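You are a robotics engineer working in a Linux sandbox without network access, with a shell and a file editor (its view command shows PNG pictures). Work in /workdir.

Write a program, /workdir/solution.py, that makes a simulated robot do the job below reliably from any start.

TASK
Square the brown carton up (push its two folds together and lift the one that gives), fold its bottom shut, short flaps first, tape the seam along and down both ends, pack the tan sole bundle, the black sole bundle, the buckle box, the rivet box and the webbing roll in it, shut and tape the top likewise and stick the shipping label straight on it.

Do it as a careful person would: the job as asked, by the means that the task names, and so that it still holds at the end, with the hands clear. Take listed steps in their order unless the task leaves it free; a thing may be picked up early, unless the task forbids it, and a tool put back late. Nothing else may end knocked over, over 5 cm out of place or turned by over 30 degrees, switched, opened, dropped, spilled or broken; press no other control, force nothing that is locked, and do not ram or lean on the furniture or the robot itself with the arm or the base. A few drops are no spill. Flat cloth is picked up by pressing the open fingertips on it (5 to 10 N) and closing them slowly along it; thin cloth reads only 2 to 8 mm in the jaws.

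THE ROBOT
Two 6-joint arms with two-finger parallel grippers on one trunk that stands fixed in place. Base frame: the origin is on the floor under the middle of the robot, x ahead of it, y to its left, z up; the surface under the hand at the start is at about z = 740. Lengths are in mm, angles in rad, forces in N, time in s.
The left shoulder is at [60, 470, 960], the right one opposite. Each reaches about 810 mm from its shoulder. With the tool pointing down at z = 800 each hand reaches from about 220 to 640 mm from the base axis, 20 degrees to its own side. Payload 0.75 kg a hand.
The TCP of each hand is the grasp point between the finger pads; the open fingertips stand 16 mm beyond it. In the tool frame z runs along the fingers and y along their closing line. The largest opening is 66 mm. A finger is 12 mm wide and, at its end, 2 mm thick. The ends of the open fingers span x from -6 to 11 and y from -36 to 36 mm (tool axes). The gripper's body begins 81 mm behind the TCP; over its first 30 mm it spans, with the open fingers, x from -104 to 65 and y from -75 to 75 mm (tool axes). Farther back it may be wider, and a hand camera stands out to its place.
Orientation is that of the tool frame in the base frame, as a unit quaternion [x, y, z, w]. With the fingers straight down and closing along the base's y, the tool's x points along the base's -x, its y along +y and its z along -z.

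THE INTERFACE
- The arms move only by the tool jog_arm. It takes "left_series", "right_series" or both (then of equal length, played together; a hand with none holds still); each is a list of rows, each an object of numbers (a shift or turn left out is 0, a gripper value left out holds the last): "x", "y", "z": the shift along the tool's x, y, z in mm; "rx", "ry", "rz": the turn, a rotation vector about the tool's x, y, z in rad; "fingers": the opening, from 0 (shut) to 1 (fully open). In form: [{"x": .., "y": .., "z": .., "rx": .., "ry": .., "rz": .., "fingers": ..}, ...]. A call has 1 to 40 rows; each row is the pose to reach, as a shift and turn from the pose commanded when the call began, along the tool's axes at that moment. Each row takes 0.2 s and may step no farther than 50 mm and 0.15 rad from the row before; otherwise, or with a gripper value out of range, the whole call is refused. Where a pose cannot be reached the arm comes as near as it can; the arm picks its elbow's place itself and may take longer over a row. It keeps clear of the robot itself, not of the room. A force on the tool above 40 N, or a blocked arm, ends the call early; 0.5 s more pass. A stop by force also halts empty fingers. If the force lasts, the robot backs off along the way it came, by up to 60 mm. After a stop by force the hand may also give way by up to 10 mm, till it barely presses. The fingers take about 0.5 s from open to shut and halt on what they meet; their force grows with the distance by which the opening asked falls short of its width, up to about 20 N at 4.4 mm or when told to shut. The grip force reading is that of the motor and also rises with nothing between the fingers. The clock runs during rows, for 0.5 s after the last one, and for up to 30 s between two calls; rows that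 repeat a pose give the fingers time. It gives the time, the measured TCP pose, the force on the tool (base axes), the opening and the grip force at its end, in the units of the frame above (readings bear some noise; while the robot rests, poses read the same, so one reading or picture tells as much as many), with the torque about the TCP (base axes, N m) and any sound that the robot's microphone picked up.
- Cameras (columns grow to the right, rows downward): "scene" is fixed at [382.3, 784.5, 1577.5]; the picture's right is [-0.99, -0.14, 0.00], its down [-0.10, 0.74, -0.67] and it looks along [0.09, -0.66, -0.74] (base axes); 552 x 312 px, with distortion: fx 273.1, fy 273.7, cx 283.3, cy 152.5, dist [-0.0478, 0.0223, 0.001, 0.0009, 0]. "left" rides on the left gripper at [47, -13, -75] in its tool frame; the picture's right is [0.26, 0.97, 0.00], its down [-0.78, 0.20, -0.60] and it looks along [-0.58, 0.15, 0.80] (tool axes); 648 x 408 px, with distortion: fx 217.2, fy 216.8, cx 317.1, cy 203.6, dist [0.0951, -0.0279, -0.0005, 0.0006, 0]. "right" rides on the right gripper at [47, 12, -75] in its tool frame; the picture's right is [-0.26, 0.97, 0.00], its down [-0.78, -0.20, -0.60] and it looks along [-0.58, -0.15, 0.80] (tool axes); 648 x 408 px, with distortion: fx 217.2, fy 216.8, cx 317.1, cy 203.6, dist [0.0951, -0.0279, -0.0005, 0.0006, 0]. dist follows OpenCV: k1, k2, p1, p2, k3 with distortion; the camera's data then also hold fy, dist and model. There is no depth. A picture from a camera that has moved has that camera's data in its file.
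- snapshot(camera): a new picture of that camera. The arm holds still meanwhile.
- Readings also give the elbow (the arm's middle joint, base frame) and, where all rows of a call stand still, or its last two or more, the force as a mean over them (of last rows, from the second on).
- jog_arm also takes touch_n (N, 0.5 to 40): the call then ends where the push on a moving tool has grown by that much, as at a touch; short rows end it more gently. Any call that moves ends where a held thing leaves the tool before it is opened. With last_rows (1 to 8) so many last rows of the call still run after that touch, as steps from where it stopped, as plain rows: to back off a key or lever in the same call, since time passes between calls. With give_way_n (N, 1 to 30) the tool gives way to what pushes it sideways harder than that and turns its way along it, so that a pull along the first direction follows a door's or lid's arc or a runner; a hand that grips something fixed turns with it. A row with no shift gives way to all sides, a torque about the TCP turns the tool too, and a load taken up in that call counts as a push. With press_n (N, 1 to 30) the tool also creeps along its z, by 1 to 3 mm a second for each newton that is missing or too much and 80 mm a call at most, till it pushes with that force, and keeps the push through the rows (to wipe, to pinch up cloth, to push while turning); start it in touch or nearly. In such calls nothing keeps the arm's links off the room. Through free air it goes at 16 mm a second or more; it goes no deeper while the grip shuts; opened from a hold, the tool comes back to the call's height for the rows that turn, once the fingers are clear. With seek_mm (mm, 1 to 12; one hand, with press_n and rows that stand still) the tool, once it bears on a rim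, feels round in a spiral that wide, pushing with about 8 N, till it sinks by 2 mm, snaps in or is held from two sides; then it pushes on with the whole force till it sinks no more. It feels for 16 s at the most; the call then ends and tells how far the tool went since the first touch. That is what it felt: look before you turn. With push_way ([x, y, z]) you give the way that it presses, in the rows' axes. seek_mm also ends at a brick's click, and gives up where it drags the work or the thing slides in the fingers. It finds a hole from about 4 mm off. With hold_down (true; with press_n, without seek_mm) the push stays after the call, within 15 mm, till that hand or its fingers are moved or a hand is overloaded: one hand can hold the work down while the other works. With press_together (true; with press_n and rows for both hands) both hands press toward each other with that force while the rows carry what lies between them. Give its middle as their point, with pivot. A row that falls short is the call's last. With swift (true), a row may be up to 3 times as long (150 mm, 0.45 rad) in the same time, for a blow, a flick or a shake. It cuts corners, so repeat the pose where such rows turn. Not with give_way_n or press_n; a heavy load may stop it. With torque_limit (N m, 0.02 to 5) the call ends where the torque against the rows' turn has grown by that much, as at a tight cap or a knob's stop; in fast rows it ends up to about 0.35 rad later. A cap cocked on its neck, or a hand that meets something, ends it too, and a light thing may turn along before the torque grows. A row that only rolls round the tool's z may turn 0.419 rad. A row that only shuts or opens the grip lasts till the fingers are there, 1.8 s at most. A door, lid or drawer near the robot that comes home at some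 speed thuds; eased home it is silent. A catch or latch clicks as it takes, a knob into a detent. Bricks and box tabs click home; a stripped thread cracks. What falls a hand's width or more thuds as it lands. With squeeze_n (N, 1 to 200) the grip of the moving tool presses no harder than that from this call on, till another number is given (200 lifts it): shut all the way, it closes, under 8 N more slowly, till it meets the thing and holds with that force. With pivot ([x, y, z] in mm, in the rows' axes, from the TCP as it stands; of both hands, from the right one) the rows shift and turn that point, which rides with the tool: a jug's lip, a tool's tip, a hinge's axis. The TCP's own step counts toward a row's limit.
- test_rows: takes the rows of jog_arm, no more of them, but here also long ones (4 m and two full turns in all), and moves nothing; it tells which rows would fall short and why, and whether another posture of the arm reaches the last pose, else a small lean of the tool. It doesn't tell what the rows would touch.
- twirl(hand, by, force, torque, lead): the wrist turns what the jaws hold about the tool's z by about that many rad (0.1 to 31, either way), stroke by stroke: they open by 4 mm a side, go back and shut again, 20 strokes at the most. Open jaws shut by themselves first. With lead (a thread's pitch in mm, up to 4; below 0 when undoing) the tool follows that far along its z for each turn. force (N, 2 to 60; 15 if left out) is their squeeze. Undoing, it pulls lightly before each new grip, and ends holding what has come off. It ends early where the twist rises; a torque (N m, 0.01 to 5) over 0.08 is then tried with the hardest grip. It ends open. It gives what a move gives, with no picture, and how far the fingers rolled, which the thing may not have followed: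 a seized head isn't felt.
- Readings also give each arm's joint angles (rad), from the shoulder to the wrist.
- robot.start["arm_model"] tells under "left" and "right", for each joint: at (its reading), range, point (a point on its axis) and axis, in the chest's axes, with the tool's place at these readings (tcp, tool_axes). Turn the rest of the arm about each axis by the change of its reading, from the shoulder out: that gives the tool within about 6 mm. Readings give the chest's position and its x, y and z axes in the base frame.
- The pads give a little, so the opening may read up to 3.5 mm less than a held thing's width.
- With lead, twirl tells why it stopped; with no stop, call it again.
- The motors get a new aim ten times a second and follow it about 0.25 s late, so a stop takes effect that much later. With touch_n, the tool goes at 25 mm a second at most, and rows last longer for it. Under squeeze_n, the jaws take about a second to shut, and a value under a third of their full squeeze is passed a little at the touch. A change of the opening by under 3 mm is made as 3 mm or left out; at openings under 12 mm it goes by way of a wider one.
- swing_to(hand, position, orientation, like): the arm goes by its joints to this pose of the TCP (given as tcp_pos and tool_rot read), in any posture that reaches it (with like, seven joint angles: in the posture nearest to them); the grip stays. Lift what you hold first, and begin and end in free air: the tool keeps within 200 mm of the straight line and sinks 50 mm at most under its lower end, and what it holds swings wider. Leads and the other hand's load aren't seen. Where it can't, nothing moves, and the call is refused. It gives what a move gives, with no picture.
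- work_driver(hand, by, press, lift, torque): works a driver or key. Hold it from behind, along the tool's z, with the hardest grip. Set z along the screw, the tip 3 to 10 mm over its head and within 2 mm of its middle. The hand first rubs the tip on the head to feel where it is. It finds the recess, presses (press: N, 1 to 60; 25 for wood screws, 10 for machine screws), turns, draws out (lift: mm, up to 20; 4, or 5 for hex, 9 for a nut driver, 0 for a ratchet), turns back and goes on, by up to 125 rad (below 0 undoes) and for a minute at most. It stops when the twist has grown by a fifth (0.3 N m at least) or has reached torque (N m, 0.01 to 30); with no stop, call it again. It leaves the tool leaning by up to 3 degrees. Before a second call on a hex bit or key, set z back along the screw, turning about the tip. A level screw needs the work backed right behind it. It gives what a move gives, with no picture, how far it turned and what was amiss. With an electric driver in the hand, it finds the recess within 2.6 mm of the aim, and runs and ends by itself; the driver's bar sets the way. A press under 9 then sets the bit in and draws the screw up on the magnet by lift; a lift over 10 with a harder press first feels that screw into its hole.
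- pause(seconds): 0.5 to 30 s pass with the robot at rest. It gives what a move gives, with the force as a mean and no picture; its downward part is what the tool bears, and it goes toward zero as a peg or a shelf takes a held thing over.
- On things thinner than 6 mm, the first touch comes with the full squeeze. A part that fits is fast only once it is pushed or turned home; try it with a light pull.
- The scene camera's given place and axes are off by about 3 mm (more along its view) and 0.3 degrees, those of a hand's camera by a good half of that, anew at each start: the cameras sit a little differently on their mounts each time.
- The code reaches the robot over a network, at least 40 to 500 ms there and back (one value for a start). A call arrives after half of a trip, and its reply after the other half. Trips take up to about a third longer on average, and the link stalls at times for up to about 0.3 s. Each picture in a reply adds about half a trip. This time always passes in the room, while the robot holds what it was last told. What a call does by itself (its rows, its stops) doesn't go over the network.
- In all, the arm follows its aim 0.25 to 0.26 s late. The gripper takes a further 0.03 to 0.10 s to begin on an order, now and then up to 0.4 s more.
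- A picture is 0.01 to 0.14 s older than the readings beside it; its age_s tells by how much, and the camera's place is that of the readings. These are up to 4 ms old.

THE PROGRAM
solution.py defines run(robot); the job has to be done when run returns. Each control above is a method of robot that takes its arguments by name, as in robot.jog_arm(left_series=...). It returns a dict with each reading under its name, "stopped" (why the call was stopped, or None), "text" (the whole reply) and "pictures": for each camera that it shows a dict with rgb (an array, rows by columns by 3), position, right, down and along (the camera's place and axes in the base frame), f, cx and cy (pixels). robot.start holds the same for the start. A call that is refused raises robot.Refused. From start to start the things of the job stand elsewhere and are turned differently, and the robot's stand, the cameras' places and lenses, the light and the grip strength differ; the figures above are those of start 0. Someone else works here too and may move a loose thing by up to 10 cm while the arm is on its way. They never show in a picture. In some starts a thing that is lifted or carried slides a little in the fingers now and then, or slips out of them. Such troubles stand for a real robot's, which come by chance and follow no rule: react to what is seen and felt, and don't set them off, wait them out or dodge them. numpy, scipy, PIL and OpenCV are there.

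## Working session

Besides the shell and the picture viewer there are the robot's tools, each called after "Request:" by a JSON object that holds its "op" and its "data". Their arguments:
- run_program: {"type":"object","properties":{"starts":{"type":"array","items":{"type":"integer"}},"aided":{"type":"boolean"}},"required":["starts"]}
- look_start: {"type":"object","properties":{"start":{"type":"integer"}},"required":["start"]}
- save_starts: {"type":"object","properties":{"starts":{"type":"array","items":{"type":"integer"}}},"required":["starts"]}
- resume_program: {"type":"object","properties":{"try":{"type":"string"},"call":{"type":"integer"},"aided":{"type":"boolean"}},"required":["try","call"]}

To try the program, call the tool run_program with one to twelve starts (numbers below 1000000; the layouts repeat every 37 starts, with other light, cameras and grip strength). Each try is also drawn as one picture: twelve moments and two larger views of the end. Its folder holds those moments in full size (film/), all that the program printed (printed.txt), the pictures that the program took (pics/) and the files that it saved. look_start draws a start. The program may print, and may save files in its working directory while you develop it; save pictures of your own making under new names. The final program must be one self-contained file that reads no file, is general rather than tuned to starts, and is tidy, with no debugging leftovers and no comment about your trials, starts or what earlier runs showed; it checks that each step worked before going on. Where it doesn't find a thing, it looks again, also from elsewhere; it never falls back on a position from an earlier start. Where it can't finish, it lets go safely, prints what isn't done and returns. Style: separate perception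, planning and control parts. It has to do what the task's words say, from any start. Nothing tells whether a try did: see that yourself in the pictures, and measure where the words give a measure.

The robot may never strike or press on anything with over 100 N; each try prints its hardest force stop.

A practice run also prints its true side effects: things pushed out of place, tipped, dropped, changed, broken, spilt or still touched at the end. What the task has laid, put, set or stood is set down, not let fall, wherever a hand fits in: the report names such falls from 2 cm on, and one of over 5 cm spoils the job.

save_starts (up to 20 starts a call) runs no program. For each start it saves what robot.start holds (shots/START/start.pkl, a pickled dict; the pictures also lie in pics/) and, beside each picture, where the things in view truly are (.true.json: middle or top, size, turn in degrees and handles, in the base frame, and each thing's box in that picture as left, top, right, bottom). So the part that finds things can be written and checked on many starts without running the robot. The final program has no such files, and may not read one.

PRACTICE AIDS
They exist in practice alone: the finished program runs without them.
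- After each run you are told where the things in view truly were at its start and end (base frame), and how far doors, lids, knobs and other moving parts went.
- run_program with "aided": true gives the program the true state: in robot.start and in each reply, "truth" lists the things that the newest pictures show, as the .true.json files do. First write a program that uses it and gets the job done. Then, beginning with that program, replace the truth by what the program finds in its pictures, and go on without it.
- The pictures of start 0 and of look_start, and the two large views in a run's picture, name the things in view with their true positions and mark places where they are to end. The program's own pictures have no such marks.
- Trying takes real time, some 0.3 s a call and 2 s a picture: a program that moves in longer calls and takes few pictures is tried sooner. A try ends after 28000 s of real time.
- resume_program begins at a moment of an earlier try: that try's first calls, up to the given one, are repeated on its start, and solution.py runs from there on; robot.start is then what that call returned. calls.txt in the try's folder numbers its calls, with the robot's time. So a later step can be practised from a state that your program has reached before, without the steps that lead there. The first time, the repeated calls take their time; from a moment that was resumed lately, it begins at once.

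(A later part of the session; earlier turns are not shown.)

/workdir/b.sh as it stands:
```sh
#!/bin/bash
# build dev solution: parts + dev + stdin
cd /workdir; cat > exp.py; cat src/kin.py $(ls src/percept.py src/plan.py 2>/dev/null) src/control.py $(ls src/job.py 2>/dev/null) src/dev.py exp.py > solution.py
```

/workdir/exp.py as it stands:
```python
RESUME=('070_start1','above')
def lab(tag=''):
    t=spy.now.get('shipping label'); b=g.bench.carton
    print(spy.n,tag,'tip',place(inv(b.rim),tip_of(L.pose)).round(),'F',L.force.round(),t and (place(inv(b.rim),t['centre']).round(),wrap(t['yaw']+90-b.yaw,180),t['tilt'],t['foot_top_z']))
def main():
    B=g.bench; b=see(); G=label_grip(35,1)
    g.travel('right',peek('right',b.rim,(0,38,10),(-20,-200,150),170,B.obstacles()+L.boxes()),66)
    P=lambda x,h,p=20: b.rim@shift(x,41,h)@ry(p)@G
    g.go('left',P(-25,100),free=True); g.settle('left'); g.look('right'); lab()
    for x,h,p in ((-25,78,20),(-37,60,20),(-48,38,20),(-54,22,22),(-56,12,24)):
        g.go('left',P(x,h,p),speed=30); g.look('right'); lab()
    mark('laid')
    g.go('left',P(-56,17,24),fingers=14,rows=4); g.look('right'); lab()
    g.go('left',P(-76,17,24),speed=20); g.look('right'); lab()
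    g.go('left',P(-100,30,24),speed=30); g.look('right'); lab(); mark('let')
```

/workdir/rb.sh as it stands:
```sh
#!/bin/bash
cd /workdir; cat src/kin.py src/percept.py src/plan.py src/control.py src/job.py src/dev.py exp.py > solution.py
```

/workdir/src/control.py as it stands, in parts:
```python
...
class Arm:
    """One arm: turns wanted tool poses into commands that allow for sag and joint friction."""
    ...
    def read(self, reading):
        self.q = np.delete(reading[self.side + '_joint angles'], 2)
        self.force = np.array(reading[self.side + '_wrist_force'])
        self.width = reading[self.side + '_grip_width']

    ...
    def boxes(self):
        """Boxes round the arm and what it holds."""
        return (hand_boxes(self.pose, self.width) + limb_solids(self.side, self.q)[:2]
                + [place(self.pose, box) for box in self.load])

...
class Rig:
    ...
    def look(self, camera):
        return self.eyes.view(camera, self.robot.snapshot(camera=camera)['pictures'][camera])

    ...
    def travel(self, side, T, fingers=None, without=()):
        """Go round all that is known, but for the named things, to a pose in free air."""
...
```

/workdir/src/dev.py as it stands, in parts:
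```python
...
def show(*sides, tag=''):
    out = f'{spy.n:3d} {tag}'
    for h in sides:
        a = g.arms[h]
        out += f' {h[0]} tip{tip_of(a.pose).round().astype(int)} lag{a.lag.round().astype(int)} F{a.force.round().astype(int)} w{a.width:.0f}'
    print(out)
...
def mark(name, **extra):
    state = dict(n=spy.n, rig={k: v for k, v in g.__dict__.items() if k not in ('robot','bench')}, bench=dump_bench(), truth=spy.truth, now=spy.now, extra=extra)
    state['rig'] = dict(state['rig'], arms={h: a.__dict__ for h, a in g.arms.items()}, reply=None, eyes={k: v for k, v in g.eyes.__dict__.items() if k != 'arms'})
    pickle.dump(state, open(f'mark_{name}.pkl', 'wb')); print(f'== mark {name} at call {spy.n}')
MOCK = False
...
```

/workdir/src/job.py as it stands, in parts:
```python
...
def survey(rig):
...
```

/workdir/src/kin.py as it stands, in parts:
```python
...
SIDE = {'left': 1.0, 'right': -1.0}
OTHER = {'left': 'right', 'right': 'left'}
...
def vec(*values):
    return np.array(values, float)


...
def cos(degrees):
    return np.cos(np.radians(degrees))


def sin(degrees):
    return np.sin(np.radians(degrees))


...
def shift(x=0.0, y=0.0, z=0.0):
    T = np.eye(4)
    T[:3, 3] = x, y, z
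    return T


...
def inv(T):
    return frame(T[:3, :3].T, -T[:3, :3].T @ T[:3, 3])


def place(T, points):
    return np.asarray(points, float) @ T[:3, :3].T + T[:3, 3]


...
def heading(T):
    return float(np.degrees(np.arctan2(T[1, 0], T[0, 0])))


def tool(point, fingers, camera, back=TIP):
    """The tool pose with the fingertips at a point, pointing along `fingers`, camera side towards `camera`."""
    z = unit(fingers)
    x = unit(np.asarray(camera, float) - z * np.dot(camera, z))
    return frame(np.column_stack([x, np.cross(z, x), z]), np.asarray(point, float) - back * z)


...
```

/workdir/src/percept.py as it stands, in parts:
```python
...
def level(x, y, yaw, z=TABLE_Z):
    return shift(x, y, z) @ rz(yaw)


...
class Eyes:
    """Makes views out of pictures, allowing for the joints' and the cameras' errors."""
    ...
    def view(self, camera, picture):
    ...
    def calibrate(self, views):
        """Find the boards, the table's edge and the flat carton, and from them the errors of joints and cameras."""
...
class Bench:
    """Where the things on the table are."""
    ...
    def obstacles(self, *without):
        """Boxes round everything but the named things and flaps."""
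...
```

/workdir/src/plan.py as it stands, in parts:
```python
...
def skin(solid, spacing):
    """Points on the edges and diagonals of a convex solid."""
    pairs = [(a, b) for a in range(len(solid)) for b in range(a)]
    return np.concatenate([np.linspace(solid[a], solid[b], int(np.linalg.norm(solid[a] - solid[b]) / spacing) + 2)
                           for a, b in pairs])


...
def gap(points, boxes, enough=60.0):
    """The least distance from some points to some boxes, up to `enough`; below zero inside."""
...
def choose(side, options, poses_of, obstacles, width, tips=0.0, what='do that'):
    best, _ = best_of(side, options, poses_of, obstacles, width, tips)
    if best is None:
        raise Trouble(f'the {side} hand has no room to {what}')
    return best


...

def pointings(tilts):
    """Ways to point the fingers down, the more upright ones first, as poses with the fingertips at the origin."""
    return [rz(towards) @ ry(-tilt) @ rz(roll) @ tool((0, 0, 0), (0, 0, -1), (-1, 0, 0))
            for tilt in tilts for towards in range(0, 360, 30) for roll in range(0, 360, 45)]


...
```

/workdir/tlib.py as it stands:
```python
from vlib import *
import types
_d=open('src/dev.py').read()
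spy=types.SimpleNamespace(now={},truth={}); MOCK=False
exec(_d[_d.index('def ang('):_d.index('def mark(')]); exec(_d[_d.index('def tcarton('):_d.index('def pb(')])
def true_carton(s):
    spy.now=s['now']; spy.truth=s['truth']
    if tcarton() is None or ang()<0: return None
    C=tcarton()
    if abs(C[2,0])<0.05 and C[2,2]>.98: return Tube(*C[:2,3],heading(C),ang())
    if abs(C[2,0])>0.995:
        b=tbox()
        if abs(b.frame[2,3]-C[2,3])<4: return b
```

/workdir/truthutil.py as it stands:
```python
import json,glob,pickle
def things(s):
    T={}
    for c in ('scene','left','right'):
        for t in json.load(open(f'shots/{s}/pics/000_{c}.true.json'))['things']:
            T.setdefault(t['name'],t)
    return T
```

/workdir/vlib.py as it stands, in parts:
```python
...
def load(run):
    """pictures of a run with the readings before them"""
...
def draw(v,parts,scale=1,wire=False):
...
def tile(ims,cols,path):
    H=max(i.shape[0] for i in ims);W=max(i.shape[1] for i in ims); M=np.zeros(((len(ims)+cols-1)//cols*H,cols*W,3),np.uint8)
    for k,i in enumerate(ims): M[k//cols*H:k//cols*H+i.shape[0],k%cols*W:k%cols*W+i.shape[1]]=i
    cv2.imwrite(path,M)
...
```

View /tmp/a.png

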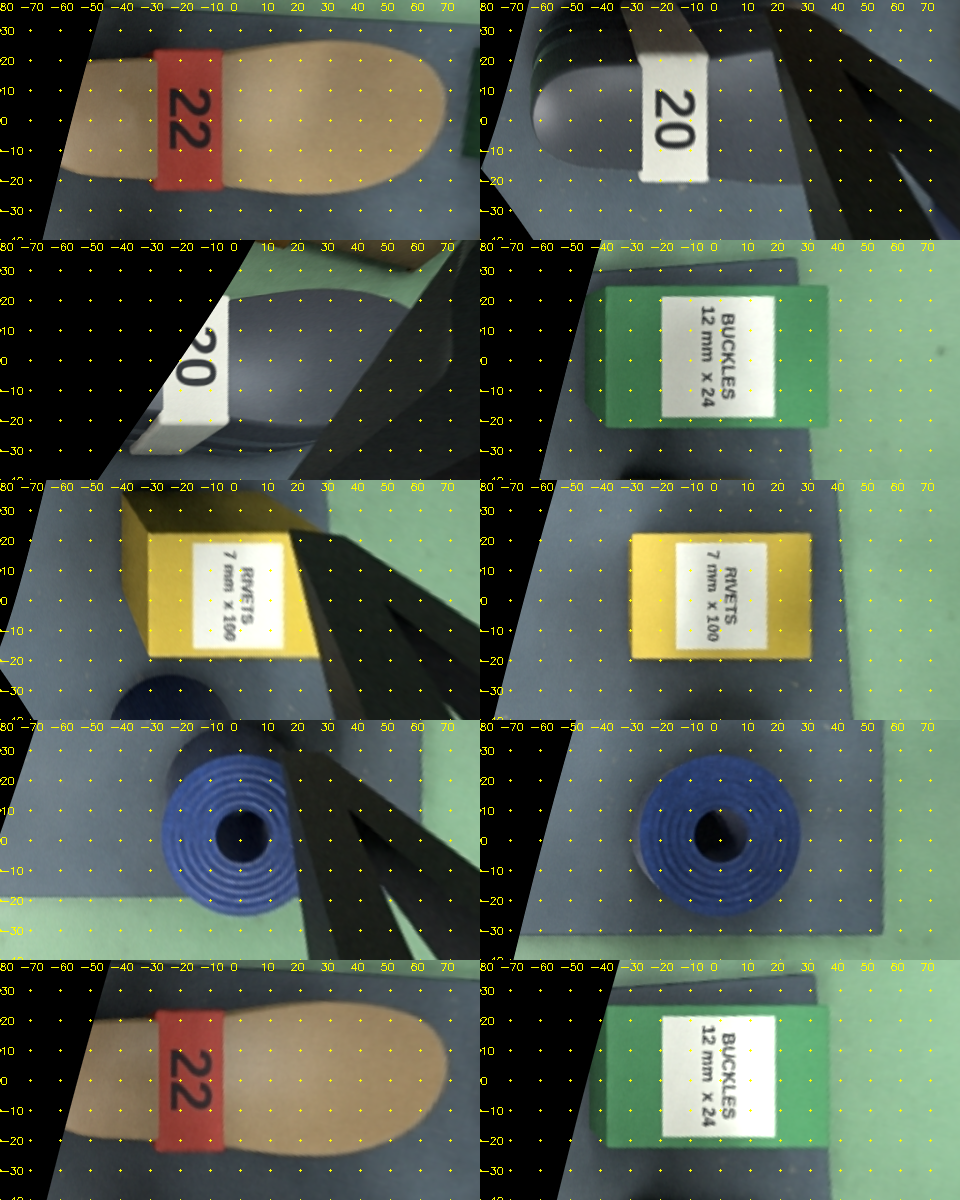

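```bash
cd /workdir; python3 - <<'E'
s=open('src/plan.py').read()
s=s.replace('''def pointings(tilts):''','''def lookout(side, target, distance, elevation, azimuth, obstacles, load=()):
    """A pose whose camera sees a target over the fingers from about that way; the azimuth is mirrored for the right hand."""
    s = SIDE[side]
    sight = inv(tool((47, -13 * s, -75), (-0.32, 0.08 * s, 1), (1, 0, 0), 0))
    options = [tool(target + distance * way, -way, -vec(cos(roll), s * sin(roll), 0), 0) @ sight
               for up, aside in ((0, 0), (0, 20), (0, -20), (12, 0), (12, 40), (-12, 20), (12, -40), (25, 60), (-25, 60))
               for way in [vec(cos(elevation + up) * cos(azimuth + aside), s * cos(elevation + up) * sin(azimuth + aside),
                               sin(elevation + up))]
               for roll in (0, 45, -45, 90, -90, 135, -135)]
    options = [T for T in options if not load or gap(place(T, np.concatenate([skin(box, 30.0) for box in load])), obstacles) > 25]
    return choose(side, options, lambda T: [T, T @ shift(z=25)], obstacles, 66, what='look from')


def pointings(tilts):''')
open('src/plan.py','w').write(s)
E
./b.sh <<'E'
def main():
    boards,edge,flat,tally=survey(g) if not MOCK else ({'right':vec(470,-325,0),'left':vec(460,385,0)},level(250,0,0),vec(400,0,0),None)
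    B=g.bench=Bench(edge,boards); t=spy.truth['brown carton']
    C=level(*flat)@shift(y=80); print('flat',C[:2,3],heading(C),'true',t['centre'],t['yaw'],'edge',edge[0,3],boards)
    if not MOCK: print([ (tally[:,k,1].sum()/tally[:,k,0].sum()).round(2) for k in range(4)])
    mark('cal',flat=flat)
    for el,az,d in ((80,180,330),(70,90,260)):
        for side in SIDE:
            g.travel(side,lookout(side,vec(*boards[side][:2],790),d,el,az,B.obstacles()+g.arms[OTHER[side]].boxes()),66); g.look(side); show(side)
E
python3 mock.py 1 2>&1 | tail; python3 - <<'E'
import sys; sys.path.insert(0,'/workdir')
import truthutil
z={}
for s in range(37):
    for n,t in truthutil.things(s).items():
        if 'size' in t and not n.startswith('brown'): z.setdefault(n,set()).add(tuple(t['size']))
for n,v in z.items(): print(n,len(v),list(v)[:3])
E
```

```text
  File "/workdir/mock.py", line 31, in <module>
    os.chdir('/tmp'); ns['run'](m)
                      ~~~~~~~~~^^^
  File "/workdir/solution.py", line 1696, in run
    try: main()
         ~~~~^^
  File "/workdir/solution.py", line 1773, in main
    B=g.bench=Bench(edge,boards); t=spy.truth['brown carton']
                                    ~~~~~~~~~^^^^^^^^^^^^^^^^
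KeyError: 'brown carton'
tan sole bundle 1 [(54.0, 142.0, 38.0)]
black sole bundle 1 [(49.0, 129.0, 38.0)]
buckle box 1 [(48.0, 75.0, 36.0)]
rivet box 1 [(42.0, 60.0, 32.0)]
webbing roll 1 [(54.0, 54.0, 25.0)]
shipping label 1 [(76.0, 114.0, 0.0)]
red tape gun 1 [(307.0, 125.0, 58.0)]
sample board 1 [(240.0, 300.0, 9.0)]
tape and label board 1 [(280.0, 340.0, 9.0)]
```

```bash
cd /workdir; sed -i "s/t=spy.truth\['brown carton'\]/t=tcarton(spy.truth)/; s/t\['centre'\],t\['yaw'\],'edge'/t[:2,3],round(heading(t),1),'edge'/" exp.py; ./rb.sh; python3 mock.py 1 2>&1 | tail -7
```

```text
flat [400.  80.] 0.0 true [439.9  99.9] 0.0 edge 250.0 {'right': array([ 470., -325.,    0.]), 'left': array([460., 385.,   0.])}
== mark cal at call 0
  2  l tip[ 437  391 1018] lag[0 0 0] F[0 0 0] w66
  4  r tip[ 447 -331 1018] lag[0 0 0] F[0 0 0] w66
  6  l tip[477 445 937] lag[0 0 0] F[0 0 0] w66
  8  r tip[ 487 -385  937] lag[0 0 0] F[0 0 0] w66
```

Request:
{"op": "run_program", "data": {"starts": [0,3,6,14,18,22,27,31], "aided": true}}

```text
start 0: the program ran to its end; ended at 59 s after 31 calls; force stops 0; side effects: none; picture: runs/072_start0/film.png
truly, at the start (base frame, mm): tan sole bundle middle [565.0, -374.0, 768.0], turned 83.0 degrees; brown carton inside top [362.0, 150.0, 823.0], turned -94.0 degrees; black sole bundle middle [580.0, -285.0, 768.0], turned 83.0 degrees; buckle box middle [411.0, -356.0, 767.0], turned 76.0 degrees; rivet box middle [424.0, -279.0, 765.0], turned 76.0 degrees; webbing roll middle [453.0, -200.0, 761.0], turned 80.0 degrees; shipping label middle [532.0, 503.0, 824.0], turned -92.0 degrees; brown carton left wall middle [408.0, 177.0, 748.0], turned to 2.0 degrees (shut 90.0, open 0.0); brown carton left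 bottom flap middle [321.0, 183.0, 748.0], turned to 0.0 degrees (shut 90.0, open 0.0); brown carton front bottom flap middle [315.0, 153.0, 742.0], turned to 0.0 degrees (shut 90.0, open 0.0); brown carton left top flap middle [496.0, 171.0, 748.0], turned to 0.0 degrees (shut 90.0, open 0.0); brown carton front top flap middle [497.0, 141.0, 742.0], turned to 0.0 degrees (shut 90.0, open 0.0); red tape gun middle [455.0, 356.0, 778.0], turned -2.0 degrees; brown carton back bottom flap middle [304.0, -6.0, 751.0], turned to 0.0 degrees (shut 90.0, open 0.0); brown carton back wall middle [395.0, -12.0, 751.0], turned to 178.0 degrees (shut 90.0, open 0.0); brown carton back top flap middle [486.0, -19.0, 751.0], turned to 0.0 degrees (shut 90.0, open 0.0)
truly, at the end (base frame, mm): brown carton middle [406.0, 147.0, 742.0], turned -94.0 degrees; tan sole bundle middle [565.0, -374.0, 768.0], turned 83.0 degrees; brown carton inside top [362.0, 150.0, 823.0], turned -94.0 degrees; black sole bundle middle [580.0, -285.0, 768.0], turned 83.0 degrees; buckle box middle [411.0, -356.0, 767.0], turned 76.0 degrees; rivet box middle [424.0, -279.0, 765.0], turned 76.0 degrees; webbing roll middle [453.0, -200.0, 761.0], turned 80.0 degrees; shipping label middle [532.0, 503.0, 824.0], turned -92.0 degrees; label feeder middle [558.0, 502.0, 786.0], turned -92.0 degrees; tape and label board middle [464.0, 431.0, 744.0], turned -92.0 degrees; sample board middle [514.0, -289.0, 744.0], turned 80.0 degrees; red tape gun middle [455.0, 356.0, 778.0], turned -2.0 degrees; brown carton right top flap middle [480.0, -48.0, 745.0], turned to -0.0 degrees (shut 90.0, open 0.0); brown carton left top flap middle [496.0, 171.0, 748.0], turned to 0.0 degrees (shut 90.0, open 0.0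); brown carton left wall middle [408.0, 177.0, 748.0], turned to 2.0 degrees (shut 90.0, open 0.0); brown carton back top flap middle [486.0, -19.0, 751.0], turned to 0.0 degrees (shut 90.0, open 0.0)
truly, parts that move: brown carton left wall turns from 90 (shut) to 0 (open) degrees: 2 at the start, 2 to 2 on the way, 2 at the end; brown carton left bottom flap turns from 90 (shut) to 0 (open) degrees: 0 at the start, 0 to 0 on the way, 0 at the end; brown carton front bottom flap turns from 90 (shut) to 0 (open) degrees: 0 at the start, 0 to 0 on the way, 0 at the end; brown carton left top flap turns from 90 (shut) to 0 (open) degrees: 0 at the start, 0 to 0 on the way, 0 at the end; brown carton front top flap turns from 90 (shut) to 0 (open) degrees: 0 at the start, 0 to 0 on the way, 0 at the end; brown carton back bottom flap turns from 90 (shut) to 0 (open) degrees: 0 at the start, 0 to 0 on the way, 0 at the end; brown carton back wall turns from 90 (shut) to 0 (open) degrees: 178 at the start, 178 to 178 on the way, 178 at the end; brown carton back top flap turns from 90 (shut) to 0 (open) degrees: 0 at the start, 0 to 0 on the way, 0 at the end
flat [402.9 148.3] -3.468959535421675 true [406.1 147. ] -3.9 edge 247.0532590955412 {'right': array([ 512.1, -287.4,   -9.2]), 'left': array([459.7, 431.5,  -2.1])}
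[np.float64(0.73), np.float64(0.82), np.float64(0.81), np.float64(0.34)]
== mark cal at call 23
 25  l tip[ 436  437 1016] lag[-1 -1 -1] F[ 0  0 -3] w66
 27  r tip[ 490 -293 1017] lag[1 0 0] F[-1  0 -1] w66
 29  l tip[476 493 939] lag[0 2 2] F[-6 -2 -2] w66
 31  r tip[ 529 -351  941] lag[ 0 -4  4] F[-6  0 -1] w66

start 3: the program ran to its end; ended at 54 s after 31 calls; force stops 0; side effects: none; picture: runs/072_start3/film.png
truly, at the start (base frame, mm): tan sole bundle middle [402.0, -287.0, 768.0], turned -89.0 degrees; brown carton inside top [408.0, 59.0, 823.0], turned -99.0 degrees; black sole bundle middle [398.0, -377.0, 768.0], turned -89.0 degrees; buckle box middle [557.0, -286.0, 767.0], turned -96.0 degrees; rivet box middle [554.0, -364.0, 765.0], turned -96.0 degrees; webbing roll middle [535.0, -446.0, 761.0], turned -92.0 degrees; shipping label middle [525.0, 410.0, 824.0], turned -90.0 degrees; brown carton left bottom flap middle [370.0, 95.0, 748.0], turned to 0.0 degrees (shut 90.0, open 0.0); brown carton front bottom flap middle [362.0, 66.0, 742.0], turned to 0.0 degrees (shut 90.0, open 0.0); brown carton left wall middle [457.0, 82.0, 748.0], turned to 2.0 degrees (shut 90.0, open 0.0); brown carton right wall middle [422.0, -136.0, 745.0], turned to 2.0 degrees (shut 90.0, open 0.0); brown carton back wall middle [427.0, -106.0, 751.0], turned to 178.0 degrees (shut 90.0, open 0.0); brown carton back bottom flap middle [337.0, -92.0, 751.0], turned to 0.0 degrees (shut 90.0, open 0.0); brown carton right top flap middle [509.0, -149.0, 745.0], turned to -0.0 degrees (shut 90.0, open 0.0); brown carton back top flap middle [517.0, -120.0, 751.0], turned to 0.0 degrees (shut 90.0, open 0.0); brown carton left top flap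 middle [543.0, 68.0, 748.0], turned to 0.0 degrees (shut 90.0, open 0.0)
truly, at the end (base frame, mm): brown carton middle [452.0, 52.0, 742.0], turned -99.0 degrees; tan sole bundle middle [402.0, -287.0, 768.0], turned -89.0 degrees; brown carton inside top [408.0, 59.0, 823.0], turned -99.0 degrees; black sole bundle middle [398.0, -377.0, 768.0], turned -89.0 degrees; buckle box middle [557.0, -286.0, 767.0], turned -96.0 degrees; rivet box middle [554.0, -364.0, 765.0], turned -96.0 degrees; webbing roll middle [535.0, -446.0, 761.0], turned -92.0 degrees; shipping label middle [525.0, 410.0, 824.0], turned -90.0 degrees; label feeder middle [551.0, 410.0, 786.0], turned -90.0 degrees; sample board middle [464.0, -365.0, 744.0], turned -92.0 degrees; tape and label board middle [460.0, 335.0, 744.0], turned -90.0 degrees; red tape gun middle [454.0, 260.0, 778.0], turned 0.0 degrees; brown carton right top flap middle [509.0, -149.0, 745.0], turned to -0.0 degrees (shut 90.0, open 0.0); brown carton right wall middle [422.0, -136.0, 745.0], turned to 2.0 degrees (shut 90.0, open 0.0); brown carton back top flap middle [517.0, -120.0, 751.0], turned to 0.0 degrees (shut 90.0, open 0.0); brown carton left wall middle [457.0, 82.0, 748.0], turned to 2.0 degrees (shut 90.0, open 0.0)
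truly, parts that move: brown carton left bottom flap turns from 90 (shut) to 0 (open) degrees: 0 at the start, 0 to 0 on the way, 0 at the end; brown carton front bottom flap turns from 90 (shut) to 0 (open) degrees: 0 at the start, 0 to 0 on the way, 0 at the end; brown carton left wall turns from 90 (shut) to 0 (open) degrees: 2 at the start, 2 to 2 on the way, 2 at the end; brown carton right wall turns from 90 (shut) to 0 (open) degrees: 2 at the start, 2 to 2 on the way, 2 at the end; brown carton back wall turns from 90 (shut) to 0 (open) degrees: 178 at the start, 178 to 178 on the way, 178 at the end; brown carton back bottom flap turns from 90 (shut) to 0 (open) degrees: 0 at the start, 0 to 0 on the way, 0 at the end; brown carton right top flap turns from 90 (shut) to 0 (open) degrees: -0 at the start, -0 to -0 on the way, -0 at the end; brown carton back top flap turns from 90 (shut) to 0 (open) degrees: 0 at the start, 0 to 0 on the way, 0 at the end
flat [448.9  57.3] -8.329471046232557 true [452.  52.] -9.0 edge 246.08359481076417 {'right': array([ 463.6, -360. ,   -1.7]), 'left': array([452.4, 341.1,   0.8])}
[np.float64(0.73), np.float64(0.81), np.float64(0.73), np.float64(0.43)]
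== mark cal at call 23
 25  l tip[ 427  346 1017] lag[-2 -1 -1] F[ 0  0 -2] w66
 27  r tip[ 441 -367 1019] lag[ 0 -1  1] F[5 1 2] w66
 29  l tip[469 404 939] lag[0 4 2] F[-6  0 -1] w66
 31  r tip[ 480 -422  937] lag[ 0 -2  0] F[-6  0  0] w66

start 6: the program ran to its end; ended at 53 s after 31 calls; force stops 0; side effects: none; picture: runs/072_start6/film.png
truly, at the start (base frame, mm): tan sole bundle middle [393.0, -234.0, 768.0], turned -91.0 degrees; brown carton inside top [337.0, 33.0, 823.0], turned -21.0 degrees; black sole bundle middle [387.0, -324.0, 768.0], turned -91.0 degrees; buckle box middle [548.0, -236.0, 767.0], turned -98.0 degrees; rivet box middle [543.0, -314.0, 765.0], turned -98.0 degrees; webbing roll middle [523.0, -396.0, 761.0], turned -94.0 degrees; shipping label middle [494.0, 457.0, 824.0], turned -92.0 degrees; brown carton left wall middle [325.0, 86.0, 748.0], turned to 2.0 degrees (shut 90.0, open 0.0); brown carton left bottom flap middle [294.0, 4.0, 748.0], turned to 0.0 degrees (shut 90.0, open 0.0); brown carton front bottom flap middle [320.0, -10.0, 742.0], turned to 0.0 degrees (shut 90.0, open 0.0); brown carton left top flap middle [356.0, 167.0, 748.0], turned to 0.0 degrees (shut 90.0, open 0.0); sample board middle [453.0, -313.0, 744.0], turned -94.0 degrees; brown carton front top flap middle [386.0, 160.0, 742.0], turned to 0.0 degrees (shut 90.0, open 0.0); brown carton back bottom flap middle [470.0, -68.0, 751.0], turned to 0.0 degrees (shut 90.0, open 0.0); brown carton back wall middle [502.0, 18.0, 751.0], turned to 178.0 degrees (shut 90.0, open 0.0); brown carton right bottom flap middle [499.0, -75.0, 745.0], turned to -0.0 degrees (shut 90.0, open 0.0)
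truly, at the end (base frame, mm): tan sole bundle middle [393.0, -234.0, 768.0], turned -91.0 degrees; brown carton inside top [337.0, 33.0, 823.0], turned -21.0 degrees; black sole bundle middle [387.0, -324.0, 768.0], turned -91.0 degrees; buckle box middle [548.0, -236.0, 767.0], turned -98.0 degrees; rivet box middle [543.0, -314.0, 765.0], turned -98.0 degrees; webbing roll middle [523.0, -396.0, 761.0], turned -94.0 degrees; shipping label middle [494.0, 457.0, 824.0], turned -92.0 degrees; label feeder middle [520.0, 455.0, 786.0], turned -92.0 degrees; tape and label board middle [426.0, 384.0, 744.0], turned -92.0 degrees; red tape gun middle [417.0, 310.0, 778.0], turned -2.0 degrees; sample board middle [453.0, -313.0, 744.0], turned -94.0 degrees; brown carton left top flap middle [356.0, 167.0, 748.0], turned to 0.0 degrees (shut 90.0, open 0.0); brown carton front top flap middle [386.0, 160.0, 742.0], turned to 0.0 degrees (shut 90.0, open 0.0); brown carton right bottom flap middle [499.0, -75.0, 745.0], turned to -0.0 degrees (shut 90.0, open 0.0); brown carton back bottom flap middle [470.0, -68.0, 751.0], turned to 0.0 degrees (shut 90.0, open 0.0); brown carton back top flap middle [535.0, 103.0, 751.0], turned to 0.0 degrees (shut 90.0, open 0.0)
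truly, parts that move: brown carton left wall turns from 90 (shut) to 0 (open) degrees: 2 at the start, 2 to 2 on the way, 2 at the end; brown carton left bottom flap turns from 90 (shut) to 0 (open) degrees: 0 at the start, 0 to 0 on the way, 0 at the end; brown carton front bottom flap turns from 90 (shut) to 0 (open) degrees: 0 at the start, 0 to 0 on the way, 0 at the end; brown carton left top flap turns from 90 (shut) to 0 (open) degrees: 0 at the start, 0 to 0 on the way, 0 at the end; brown carton front top flap turns from 90 (shut) to 0 (open) degrees: 0 at the start, 0 to 0 on the way, 0 at the end; brown carton back bottom flap turns from 90 (shut) to 0 (open) degrees: 0 at the start, 0 to 0 on the way, 0 at the end; brown carton back wall turns from 90 (shut) to 0 (open) degrees: 178 at the start, 178 to 178 on the way, 178 at the end; brown carton right bottom flap turns from 90 (shut) to 0 (open) degrees: -0 at the start, -0 to -0 on the way, -0 at the end
flat [352.2  73.7] 69.23238944558923 true [353.1  75. ] 69.0 edge 198.97965738924162 {'right': array([ 453.3, -313.8,   -3.4]), 'left': array([423. , 382.7,  -2.2])}
[np.float64(0.82), np.float64(0.88), np.float64(0.61), np.float64(0.18)]
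== mark cal at call 23
 25  l tip[ 400  388 1019] lag[0 0 1] F[ 1  0 -2] w66
 27  r tip[ 431 -320 1017] lag[ 0 -1 -1] F[4 2 1] w66
 29  l tip[440 444 936] lag[0 2 0] F[-5  0 -2] w66
 31  r tip[ 472 -377  941] lag[ 1 -4  4] F[-2 -1  0] w66

start 14: the program ran to its end; ended at 33 s after 23 calls; force stops 0; side effects: none; picture: runs/072_start14/film.png
truly, at the start (base frame, mm): brown carton middle [443.0, 199.0, 742.0], turned -91.0 degrees; tan sole bundle middle [403.0, -127.0, 768.0], turned -87.0 degrees; brown carton inside top [398.0, 200.0, 823.0], turned -91.0 degrees; black sole bundle middle [403.0, -217.0, 768.0], turned -87.0 degrees; buckle box middle [558.0, -120.0, 767.0], turned -94.0 degrees; rivet box middle [558.0, -198.0, 765.0], turned -94.0 degrees; webbing roll middle [542.0, -281.0, 761.0], turned -90.0 degrees; shipping label middle [550.0, 555.0, 824.0], turned -92.0 degrees; brown carton left bottom flap middle [356.0, 231.0, 748.0], turned to 0.0 degrees (shut 90.0, open 0.0); brown carton front bottom flap middle [352.0, 201.0, 742.0], turned to 0.0 degrees (shut 90.0, open 0.0); brown carton left wall middle [443.0, 229.0, 748.0], turned to 2.0 degrees (shut 90.0, open 0.0); brown carton left top flap middle [531.0, 228.0, 748.0], turned to 0.0 degrees (shut 90.0, open 0.0); red tape gun middle [473.0, 408.0, 778.0], turned -2.0 degrees; brown carton front top flap middle [534.0, 198.0, 742.0], turned to 0.0 degrees (shut 90.0, open 0.0); brown carton back bottom flap middle [349.0, 41.0, 751.0], turned to 0.0 degrees (shut 90.0, open 0.0); brown carton back wall middle [441.0, 39.0, 751.0], turned to 178.0 degrees (shut 90.0, open 0.0)
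truly, at the end (base frame, mm): brown carton middle [443.0, 199.0, 742.0], turned -91.0 degrees; tan sole bundle middle [403.0, -127.0, 768.0], turned -87.0 degrees; brown carton inside top [398.0, 200.0, 823.0], turned -91.0 degrees; black sole bundle middle [403.0, -217.0, 768.0], turned -87.0 degrees; buckle box middle [558.0, -120.0, 767.0], turned -94.0 degrees; rivet box middle [558.0, -198.0, 765.0], turned -94.0 degrees; webbing roll middle [542.0, -281.0, 761.0], turned -90.0 degrees; shipping label middle [550.0, 555.0, 824.0], turned -92.0 degrees; sample board middle [468.0, -203.0, 744.0], turned -90.0 degrees; red tape gun middle [473.0, 408.0, 778.0], turned -2.0 degrees; brown carton left bottom flap middle [356.0, 231.0, 748.0], turned to 0.0 degrees (shut 90.0, open 0.0); brown carton back wall middle [441.0, 39.0, 751.0], turned to 178.0 degrees (shut 90.0, open 0.0); brown carton left wall middle [443.0, 229.0, 748.0], turned to 2.0 degrees (shut 90.0, open 0.0); brown carton back bottom flap middle [349.0, 41.0, 751.0], turned to 0.0 degrees (shut 90.0, open 0.0); brown carton front bottom flap middle [352.0, 201.0, 742.0], turned to 0.0 degrees (shut 90.0, open 0.0); tape and label board middle [482.0, 483.0, 744.0], turned -92.0 degrees
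truly, parts that move: brown carton left bottom flap turns from 90 (shut) to 0 (open) degrees: 0 at the start, 0 to 0 on the way, 0 at the end; brown carton front bottom flap turns from 90 (shut) to 0 (open) degrees: 0 at the start, 0 to 0 on the way, 0 at the end; brown carton left wall turns from 90 (shut) to 0 (open) degrees: 2 at the start, 2 to 2 on the way, 2 at the end; brown carton left top flap turns from 90 (shut) to 0 (open) degrees: 0 at the start, 0 to 0 on the way, 0 at the end; brown carton front top flap turns from 90 (shut) to 0 (open) degrees: 0 at the start, 0 to 0 on the way, 0 at the end; brown carton back bottom flap turns from 90 (shut) to 0 (open) degrees: 0 at the start, 0 to 0 on the way, 0 at the end; brown carton back wall turns from 90 (shut) to 0 (open) degrees: 178 at the start, 178 to 178 on the way, 178 at the end; brown carton right wall turns from 90 (shut) to 0 (open) degrees: 2 at the start, 2 to 2 on the way, 2 at the end
TROUBLE the right camera does not agree with the other ones [1772] boards,edge,flat,tally=survey(g) if not MOCK else ({'right':vec(470,-325,0),'left':vec(460,385,0)},level(250,0,0),vec(400,0,0),None)

start 18: the program ran to its end; ended at 57 s after 31 calls; force stops 0; side effects: none; picture: runs/072_start18/film.png
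truly, at the start (base frame, mm): tan sole bundle middle [514.0, -185.0, 768.0], turned -93.0 degrees; brown carton inside top [461.0, 152.0, 823.0], turned -100.0 degrees; black sole bundle middle [504.0, -274.0, 768.0], turned -93.0 degrees; buckle box middle [669.0, -194.0, 767.0], turned -100.0 degrees; rivet box middle [661.0, -272.0, 765.0], turned -100.0 degrees; webbing roll middle [637.0, -353.0, 761.0], turned -96.0 degrees; shipping label middle [625.0, 510.0, 824.0], turned -90.0 degrees; brown carton left bottom flap middle [423.0, 189.0, 748.0], turned to 0.0 degrees (shut 90.0, open 0.0); brown carton front bottom flap middle [415.0, 160.0, 742.0], turned to 0.0 degrees (shut 90.0, open 0.0); brown carton left wall middle [510.0, 175.0, 748.0], turned to 2.0 degrees (shut 90.0, open 0.0); brown carton back bottom flap middle [387.0, 3.0, 751.0], turned to 0.0 degrees (shut 90.0, open 0.0); brown carton right bottom flap middle [386.0, -28.0, 745.0], turned to -0.0 degrees (shut 90.0, open 0.0); brown carton left top flap middle [596.0, 160.0, 748.0], turned to 0.0 degrees (shut 90.0, open 0.0); brown carton back wall middle [477.0, -13.0, 751.0], turned to 178.0 degrees (shut 90.0, open 0.0); red tape gun middle [553.0, 361.0, 778.0], turned 0.0 degrees; brown carton front top flap middle [595.0, 129.0, 742.0], turned to 0.0 degrees (shut 90.0, open 0.0)
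truly, at the end (base frame, mm): brown carton middle [505.0, 145.0, 742.0], turned -100.0 degrees; tan sole bundle middle [514.0, -185.0, 768.0], turned -93.0 degrees; brown carton inside top [461.0, 152.0, 823.0], turned -100.0 degrees; black sole bundle middle [504.0, -274.0, 768.0], turned -93.0 degrees; buckle box middle [669.0, -194.0, 767.0], turned -100.0 degrees; rivet box middle [661.0, -272.0, 765.0], turned -100.0 degrees; webbing roll middle [637.0, -353.0, 761.0], turned -96.0 degrees; shipping label middle [625.0, 510.0, 824.0], turned -90.0 degrees; label feeder middle [651.0, 510.0, 786.0], turned -90.0 degrees; tape and label board middle [560.0, 435.0, 744.0], turned -90.0 degrees; sample board middle [571.0, -267.0, 744.0], turned -96.0 degrees; red tape gun middle [553.0, 361.0, 778.0], turned 0.0 degrees; brown carton right top flap middle [558.0, -57.0, 745.0], turned to -0.0 degrees (shut 90.0, open 0.0); brown carton back top flap middle [567.0, -28.0, 751.0], turned to 0.0 degrees (shut 90.0, open 0.0); brown carton right wall middle [472.0, -43.0, 745.0], turned to 2.0 degrees (shut 90.0, open 0.0); brown carton left wall middle [510.0, 175.0, 748.0], turned to 2.0 degrees (shut 90.0, open 0.0)
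truly, parts that move: brown carton left bottom flap turns from 90 (shut) to 0 (open) degrees: 0 at the start, 0 to 0 on the way, 0 at the end; brown carton front bottom flap turns from 90 (shut) to 0 (open) degrees: 0 at the start, 0 to 0 on the way, 0 at the end; brown carton left wall turns from 90 (shut) to 0 (open) degrees: 2 at the start, 2 to 2 on the way, 2 at the end; brown carton back bottom flap turns from 90 (shut) to 0 (open) degrees: 0 at the start, 0 to 0 on the way, 0 at the end; brown carton right bottom flap turns from 90 (shut) to 0 (open) degrees: -0 at the start, -0 to -0 on the way, -0 at the end; brown carton left top flap turns from 90 (shut) to 0 (open) degrees: 0 at the start, 0 to 0 on the way, 0 at the end; brown carton back wall turns from 90 (shut) to 0 (open) degrees: 178 at the start, 178 to 178 on the way, 178 at the end; brown carton front top flap turns from 90 (shut) to 0 (open) degrees: 0 at the start, 0 to 0 on the way, 0 at the end
flat [505.  140.9] -9.738120901991069 true [504.6 144.8] -9.8 edge 349.5799060366988 {'right': array([ 568.9, -270.5,   -6.6]), 'left': array([562.1, 430.5,  -0.2])}
[np.float64(0.68), np.float64(0.68), np.float64(0.78), np.float64(0.31)]
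== mark cal at call 23
 25  l tip[ 539  439 1019] lag[0 3 2] F[-8  0 -2] w66
 27  r tip[ 538 -287 1016] lag[ 1 -1 -1] F[ 1  0 -3] w66
 29  l tip[556 500 933] lag[-1  0  0] F[1 0 2] w66
 31  r tip[ 576 -342  934] lag[-1 -3  1] F[-8 -1 -2] w66

start 22: the program ran to its end; ended at 61 s after 31 calls; force stops 0; side effects: none; picture: runs/072_start22/film.png
truly, at the start (base frame, mm): brown carton middle [484.0, 60.0, 742.0], turned -96.0 degrees; tan sole bundle middle [381.0, -439.0, 768.0], turned -4.0 degrees; brown carton inside top [439.0, 65.0, 823.0], turned -96.0 degrees; black sole bundle middle [470.0, -449.0, 768.0], turned -4.0 degrees; buckle box middle [391.0, -284.0, 767.0], turned -11.0 degrees; rivet box middle [469.0, -293.0, 765.0], turned -11.0 degrees; webbing roll middle [549.0, -317.0, 761.0], turned -7.0 degrees; shipping label middle [575.0, 410.0, 824.0], turned -90.0 degrees; brown carton right wall middle [463.0, -129.0, 745.0], turned to 2.0 degrees (shut 90.0, open 0.0); brown carton right bottom flap middle [376.0, -119.0, 745.0], turned to -0.0 degrees (shut 90.0, open 0.0); brown carton back wall middle [466.0, -99.0, 751.0], turned to 178.0 degrees (shut 90.0, open 0.0); sample board middle [463.0, -383.0, 744.0], turned -7.0 degrees; brown carton back bottom flap middle [375.0, -89.0, 751.0], turned to 0.0 degrees (shut 90.0, open 0.0); brown carton back top flap middle [557.0, -109.0, 751.0], turned to 0.0 degrees (shut 90.0, open 0.0); brown carton left bottom flap middle [400.0, 100.0, 748.0], turned to 0.0 degrees (shut 90.0, open 0.0); brown carton front bottom flap middle [393.0, 70.0, 742.0], turned to 0.0 degrees (shut 90.0, open 0.0)
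truly, at the end (base frame, mm): brown carton middle [484.0, 60.0, 742.0], turned -96.0 degrees; tan sole bundle middle [381.0, -439.0, 768.0], turned -4.0 degrees; brown carton inside top [439.0, 65.0, 823.0], turned -96.0 degrees; black sole bundle middle [470.0, -449.0, 768.0], turned -4.0 degrees; buckle box middle [391.0, -284.0, 767.0], turned -11.0 degrees; rivet box middle [469.0, -293.0, 765.0], turned -11.0 degrees; webbing roll middle [549.0, -317.0, 761.0], turned -7.0 degrees; shipping label middle [575.0, 410.0, 824.0], turned -90.0 degrees; label feeder middle [601.0, 410.0, 786.0], turned -90.0 degrees; tape and label board middle [510.0, 335.0, 744.0], turned -90.0 degrees; sample board middle [463.0, -383.0, 744.0], turned -7.0 degrees; red tape gun middle [504.0, 260.0, 778.0], turned 0.0 degrees; brown carton left wall middle [487.0, 90.0, 748.0], turned to 2.0 degrees (shut 90.0, open 0.0); brown carton right wall middle [463.0, -129.0, 745.0], turned to 2.0 degrees (shut 90.0, open 0.0); brown carton left top flap middle [574.0, 81.0, 748.0], turned to 0.0 degrees (shut 90.0, open 0.0); brown carton left bottom flap middle [400.0, 100.0, 748.0], turned to 0.0 degrees (shut 90.0, open 0.0)
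truly, parts that move: brown carton right wall turns from 90 (shut) to 0 (open) degrees: 2 at the start, 2 to 2 on the way, 2 at the end; brown carton right bottom flap turns from 90 (shut) to 0 (open) degrees: -0 at the start, -0 to -0 on the way, -0 at the end; brown carton back wall turns from 90 (shut) to 0 (open) degrees: 178 at the start, 178 to 178 on the way, 178 at the end; brown carton back bottom flap turns from 90 (shut) to 0 (open) degrees: 0 at the start, 0 to 0 on the way, 0 at the end; brown carton back top flap turns from 90 (shut) to 0 (open) degrees: 0 at the start, 0 to 0 on the way, 0 at the end; brown carton left bottom flap turns from 90 (shut) to 0 (open) degrees: 0 at the start, 0 to 0 on the way, 0 at the end; brown carton front bottom flap turns from 90 (shut) to 0 (open) degrees: 0 at the start, 0 to 0 on the way, 0 at the end; brown carton left wall turns from 90 (shut) to 0 (open) degrees: 2 at the start, 2 to 2 on the way, 2 at the end
flat [482.5  59.9] -6.169478199233623 true [483.6  60.1] -6.3 edge 299.79566829905895 {'right': array([ 462.6, -382.8,   83.3]), 'left': array([509.1, 334.8,   0. ])}
[np.float64(0.8), np.float64(0.74), np.float64(0.8), np.float64(0.37)]
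== mark cal at call 23
 25  l tip[ 486  339 1018] lag[ 0 -1  0] F[-4  2 -2] w66
 27  r tip[ 438 -389 1018] lag[-1  0  0] F[4 1 1] w66
 29  l tip[526 399 938] lag[0 5 1] F[-6  0 -1] w66
 31  r tip[ 479 -444  939] lag[ 0 -2  2] F[-5  1  0] w66

start 27: the program ran to its end; ended at 59 s after 31 calls; force stops 0; side effects: none; picture: runs/072_start27/film.png
truly, at the start (base frame, mm): tan sole bundle middle [479.0, -243.0, 768.0], turned -95.0 degrees; brown carton inside top [427.0, 95.0, 823.0], turned -93.0 degrees; black sole bundle middle [466.0, -332.0, 768.0], turned -95.0 degrees; buckle box middle [633.0, -257.0, 767.0], turned -102.0 degrees; rivet box middle [622.0, -334.0, 765.0], turned -102.0 degrees; webbing roll middle [596.0, -414.0, 761.0], turned -98.0 degrees; shipping label middle [595.0, 449.0, 824.0], turned -96.0 degrees; sample board middle [533.0, -327.0, 744.0], turned -98.0 degrees; brown carton left bottom flap middle [386.0, 128.0, 748.0], turned to 0.0 degrees (shut 90.0, open 0.0); brown carton right wall middle [462.0, -97.0, 745.0], turned to 2.0 degrees (shut 90.0, open 0.0); brown carton front bottom flap middle [380.0, 98.0, 742.0], turned to 0.0 degrees (shut 90.0, open 0.0); brown carton right bottom flap middle [375.0, -92.0, 745.0], turned to -0.0 degrees (shut 90.0, open 0.0); brown carton back wall middle [463.0, -67.0, 751.0], turned to 178.0 degrees (shut 90.0, open 0.0); brown carton back bottom flap middle [372.0, -62.0, 751.0], turned to 0.0 degrees (shut 90.0, open 0.0); brown carton left wall middle [473.0, 123.0, 748.0], turned to 2.0 degrees (shut 90.0, open 0.0); brown carton back top flap middle [555.0, -71.0, 751.0], turned to 0.0 degrees (shut 90.0, open 0.0)
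truly, at the end (base frame, mm): brown carton middle [471.0, 93.0, 742.0], turned -93.0 degrees; tan sole bundle middle [479.0, -243.0, 768.0], turned -95.0 degrees; brown carton inside top [427.0, 95.0, 823.0], turned -93.0 degrees; black sole bundle middle [466.0, -332.0, 768.0], turned -95.0 degrees; buckle box middle [633.0, -257.0, 767.0], turned -102.0 degrees; rivet box middle [622.0, -334.0, 765.0], turned -102.0 degrees; webbing roll middle [596.0, -414.0, 761.0], turned -98.0 degrees; shipping label middle [595.0, 449.0, 824.0], turned -96.0 degrees; label feeder middle [621.0, 447.0, 786.0], turned -96.0 degrees; sample board middle [533.0, -327.0, 744.0], turned -98.0 degrees; tape and label board middle [523.0, 381.0, 744.0], turned -96.0 degrees; red tape gun middle [509.0, 307.0, 778.0], turned -6.0 degrees; brown carton right top flap middle [549.0, -101.0, 745.0], turned to -0.0 degrees (shut 90.0, open 0.0); brown carton right wall middle [462.0, -97.0, 745.0], turned to 2.0 degrees (shut 90.0, open 0.0); brown carton back top flap middle [555.0, -71.0, 751.0], turned to 0.0 degrees (shut 90.0, open 0.0); brown carton left top flap middle [560.0, 119.0, 748.0], turned to 0.0 degrees (shut 90.0, open 0.0)
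truly, parts that move: brown carton left bottom flap turns from 90 (shut) to 0 (open) degrees: 0 at the start, 0 to 0 on the way, 0 at the end; brown carton right wall turns from 90 (shut) to 0 (open) degrees: 2 at the start, 2 to 2 on the way, 2 at the end; brown carton front bottom flap turns from 90 (shut) to 0 (open) degrees: 0 at the start, 0 to 0 on the way, 0 at the end; brown carton right bottom flap turns from 90 (shut) to 0 (open) degrees: -0 at the start, -0 to -0 on the way, -0 at the end; brown carton back wall turns from 90 (shut) to 0 (open) degrees: 178 at the start, 178 to 178 on the way, 178 at the end; brown carton back bottom flap turns from 90 (shut) to 0 (open) degrees: 0 at the start, 0 to 0 on the way, 0 at the end; brown carton left wall turns from 90 (shut) to 0 (open) degrees: 2 at the start, 2 to 2 on the way, 2 at the end; brown carton back top flap turns from 90 (shut) to 0 (open) degrees: 0 at the start, 0 to 0 on the way, 0 at the end
flat [469.3  93.2] -2.939796700501006 true [471.4  93.2] -2.9 edge 298.5432884076098 {'right': array([ 530.2, -327.5,   -8.1]), 'left': array([520.9, 380.9,  -5.8])}
[np.float64(0.74), np.float64(0.8), np.float64(0.79), np.float64(0.34)]
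== mark cal at call 23
 25  l tip[ 496  388 1018] lag[-2  1  0] F[-6  1 -2] w66
 27  r tip[ 508 -334 1015] lag[ 1 -1 -2] F[-1  0 -2] w66
 29  l tip[537 444 938] lag[-1  4  1] F[-8 -2 -2] w66
 31  r tip[ 539 -397  938] lag[1 0 4] F[1 1 1] w66

start 31: the program ran to its end; ended at 49 s after 31 calls; force stops 0; side effects: none; picture: runs/072_start31/film.png
truly, at the start (base frame, mm): tan sole bundle middle [357.0, -346.0, 768.0], turned -87.0 degrees; brown carton inside top [322.0, -31.0, 823.0], turned -89.0 degrees; black sole bundle middle [357.0, -436.0, 768.0], turned -87.0 degrees; buckle box middle [512.0, -339.0, 767.0], turned -94.0 degrees; rivet box middle [512.0, -417.0, 765.0], turned -94.0 degrees; webbing roll middle [497.0, -500.0, 761.0], turned -90.0 degrees; shipping label middle [486.0, 360.0, 824.0], turned -88.0 degrees; brown carton left wall middle [366.0, 0.0, 748.0], turned to 2.0 degrees (shut 90.0, open 0.0); brown carton left bottom flap middle [278.0, -2.0, 748.0], turned to 0.0 degrees (shut 90.0, open 0.0); brown carton front bottom flap middle [275.0, -32.0, 742.0], turned to 0.0 degrees (shut 90.0, open 0.0); brown carton left top flap middle [453.0, 1.0, 748.0], turned to 0.0 degrees (shut 90.0, open 0.0); brown carton front top flap middle [458.0, -29.0, 742.0], turned to 0.0 degrees (shut 90.0, open 0.0); brown carton back wall middle [369.0, -190.0, 751.0], turned to 178.0 degrees (shut 90.0, open 0.0); brown carton back bottom flap middle [278.0, -192.0, 751.0], turned to 0.0 degrees (shut 90.0, open 0.0); brown carton back top flap middle [460.0, -189.0, 751.0], turned to 0.0 degrees (shut 90.0, open 0.0); red tape gun middle [419.0, 209.0, 778.0], turned 2.0 degrees
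truly, at the end (base frame, mm): brown carton middle [366.0, -30.0, 742.0], turned -89.0 degrees; tan sole bundle middle [357.0, -346.0, 768.0], turned -87.0 degrees; black sole bundle middle [357.0, -436.0, 768.0], turned -87.0 degrees; buckle box middle [512.0, -339.0, 767.0], turned -94.0 degrees; rivet box middle [512.0, -417.0, 765.0], turned -94.0 degrees; webbing roll middle [497.0, -500.0, 761.0], turned -90.0 degrees; shipping label middle [486.0, 360.0, 824.0], turned -88.0 degrees; label feeder middle [512.0, 361.0, 786.0], turned -88.0 degrees; sample board middle [422.0, -422.0, 744.0], turned -90.0 degrees; tape and label board middle [424.0, 284.0, 744.0], turned -88.0 degrees; red tape gun middle [419.0, 209.0, 778.0], turned 2.0 degrees; brown carton right top flap middle [457.0, -219.0, 745.0], turned to -0.0 degrees (shut 90.0, open 0.0); brown carton back top flap middle [460.0, -189.0, 751.0], turned to 0.0 degrees (shut 90.0, open 0.0); brown carton back wall middle [369.0, -190.0, 751.0], turned to 178.0 degrees (shut 90.0, open 0.0); brown carton right bottom flap middle [282.0, -222.0, 745.0], turned to -0.0 degrees (shut 90.0, open 0.0); brown carton back bottom flap middle [278.0, -192.0, 751.0], turned to 0.0 degrees (shut 90.0, open 0.0)
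truly, parts that move: brown carton left wall turns from 90 (shut) to 0 (open) degrees: 2 at the start, 2 to 2 on the way, 2 at the end; brown carton left bottom flap turns from 90 (shut) to 0 (open) degrees: 0 at the start, 0 to 0 on the way, 0 at the end; brown carton front bottom flap turns from 90 (shut) to 0 (open) degrees: 0 at the start, 0 to 0 on the way, 0 at the end; brown carton left top flap turns from 90 (shut) to 0 (open) degrees: 0 at the start, 0 to 0 on the way, 0 at the end; brown carton front top flap turns from 90 (shut) to 0 (open) degrees: 0 at the start, 0 to 0 on the way, 0 at the end; brown carton back wall turns from 90 (shut) to 0 (open) degrees: 178 at the start, 178 to 178 on the way, 178 at the end; brown carton back bottom flap turns from 90 (shut) to 0 (open) degrees: 0 at the start, 0 to 0 on the way, 0 at the end; brown carton back top flap turns from 90 (shut) to 0 (open) degrees: 0 at the start, 0 to 0 on the way, 0 at the end
flat [370.3 -26.7] 1.5059629123164198 true [366.2 -30.5] 1.0 edge 204.42393223333752 {'right': array([ 427.8, -416.3,    0.2]), 'left': array([426.5, 287.3,   2. ])}
[np.float64(0.62), np.float64(0.62), np.float64(0.52), np.float64(0.23)]
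== mark cal at call 23
 25  l tip[ 402  292 1017] lag[-1 -1 -1] F[ 0  0 -2] w66
 27  r tip[ 405 -422 1018] lag[0 0 1] F[5 1 1] w66
 29  l tip[445 348 939] lag[2 2 2] F[2 0 2] w66
 31  r tip[ 445 -479  938] lag[ 0 -3  1] F[-5  2 -1] w66
```

```bash
cd /workdir
cat > cal3.py <<'E'
from tlib import *
import time,truthutil
def survey_views(run):
    S=load(run); S0=[s for s in S if s['n']<=23]
    e=Eyes({h:Arm(h,S0[0]['reading']) for h in SIDE}); V=[]
    for s in S0:
        for h in SIDE: e.arms[h].read(s['reading'])
        V.append(e.view(s['cam'],s['pic']))
    return S,e,V
E
cat > t1.py <<'E'
from cal3 import *
S,e,V=survey_views('072_start14')
import builtins
_fit=fit; keep={}
def spyfit(views,model,*a):
    p,t=_fit(views,model,*a); keep.update(p=p,t=t,m=model); return p,t
import vlib; vlib.fit=spyfit
try: e.calibrate(V)
except Trouble as x: print(x)
print(keep['p']); print([(v.camera[0],*keep['t'][k,:3].sum(0).astype(int).tolist()) for k,v in enumerate(V)])
tile([cv2.resize(draw(v,keep['m'](keep['p'])),None,fx=.75,fy=.75) for v in V if v.camera=='right']+[draw(V[0],keep['m'](keep['p']))[:306,:486]],3,'/tmp/a.png')
E
python3 t1.py
```

```text
the right camera does not agree with the other ones
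[ 441.2  114.1   -1.4  465.2 -208.7   -0.9  484.6  477.1   -2.9  249.3   -0.4    0.5    0.5   -0.2    0.3   -1.    -1.     0.5    0.3   -0.1   -3.7    0.8    3.4   -0.6    1.4    1.8   -0.    -0.1
   -0.1   -0.3    0.    -1.6    0.    -0.     0.    -1.3   -1.5   12.8    0.3    0.     0.1]
[('s', 101, 83), ('r', 0, 0), ('l', 164, 139), ('l', 119, 79), ('r', 59, 30), ('s', 98, 80), ('l', 152, 103), ('r', 133, 60), ('l', 98, 61), ('r', 98, 44), ('l', 127, 109), ('r', 39, 37), ('s', 104, 85), ('l', 170, 108), ('r', 150, 72), ('l', 92, 61), ('r', 88, 32), ('l', 80, 64), ('r', 107, 55)]
```

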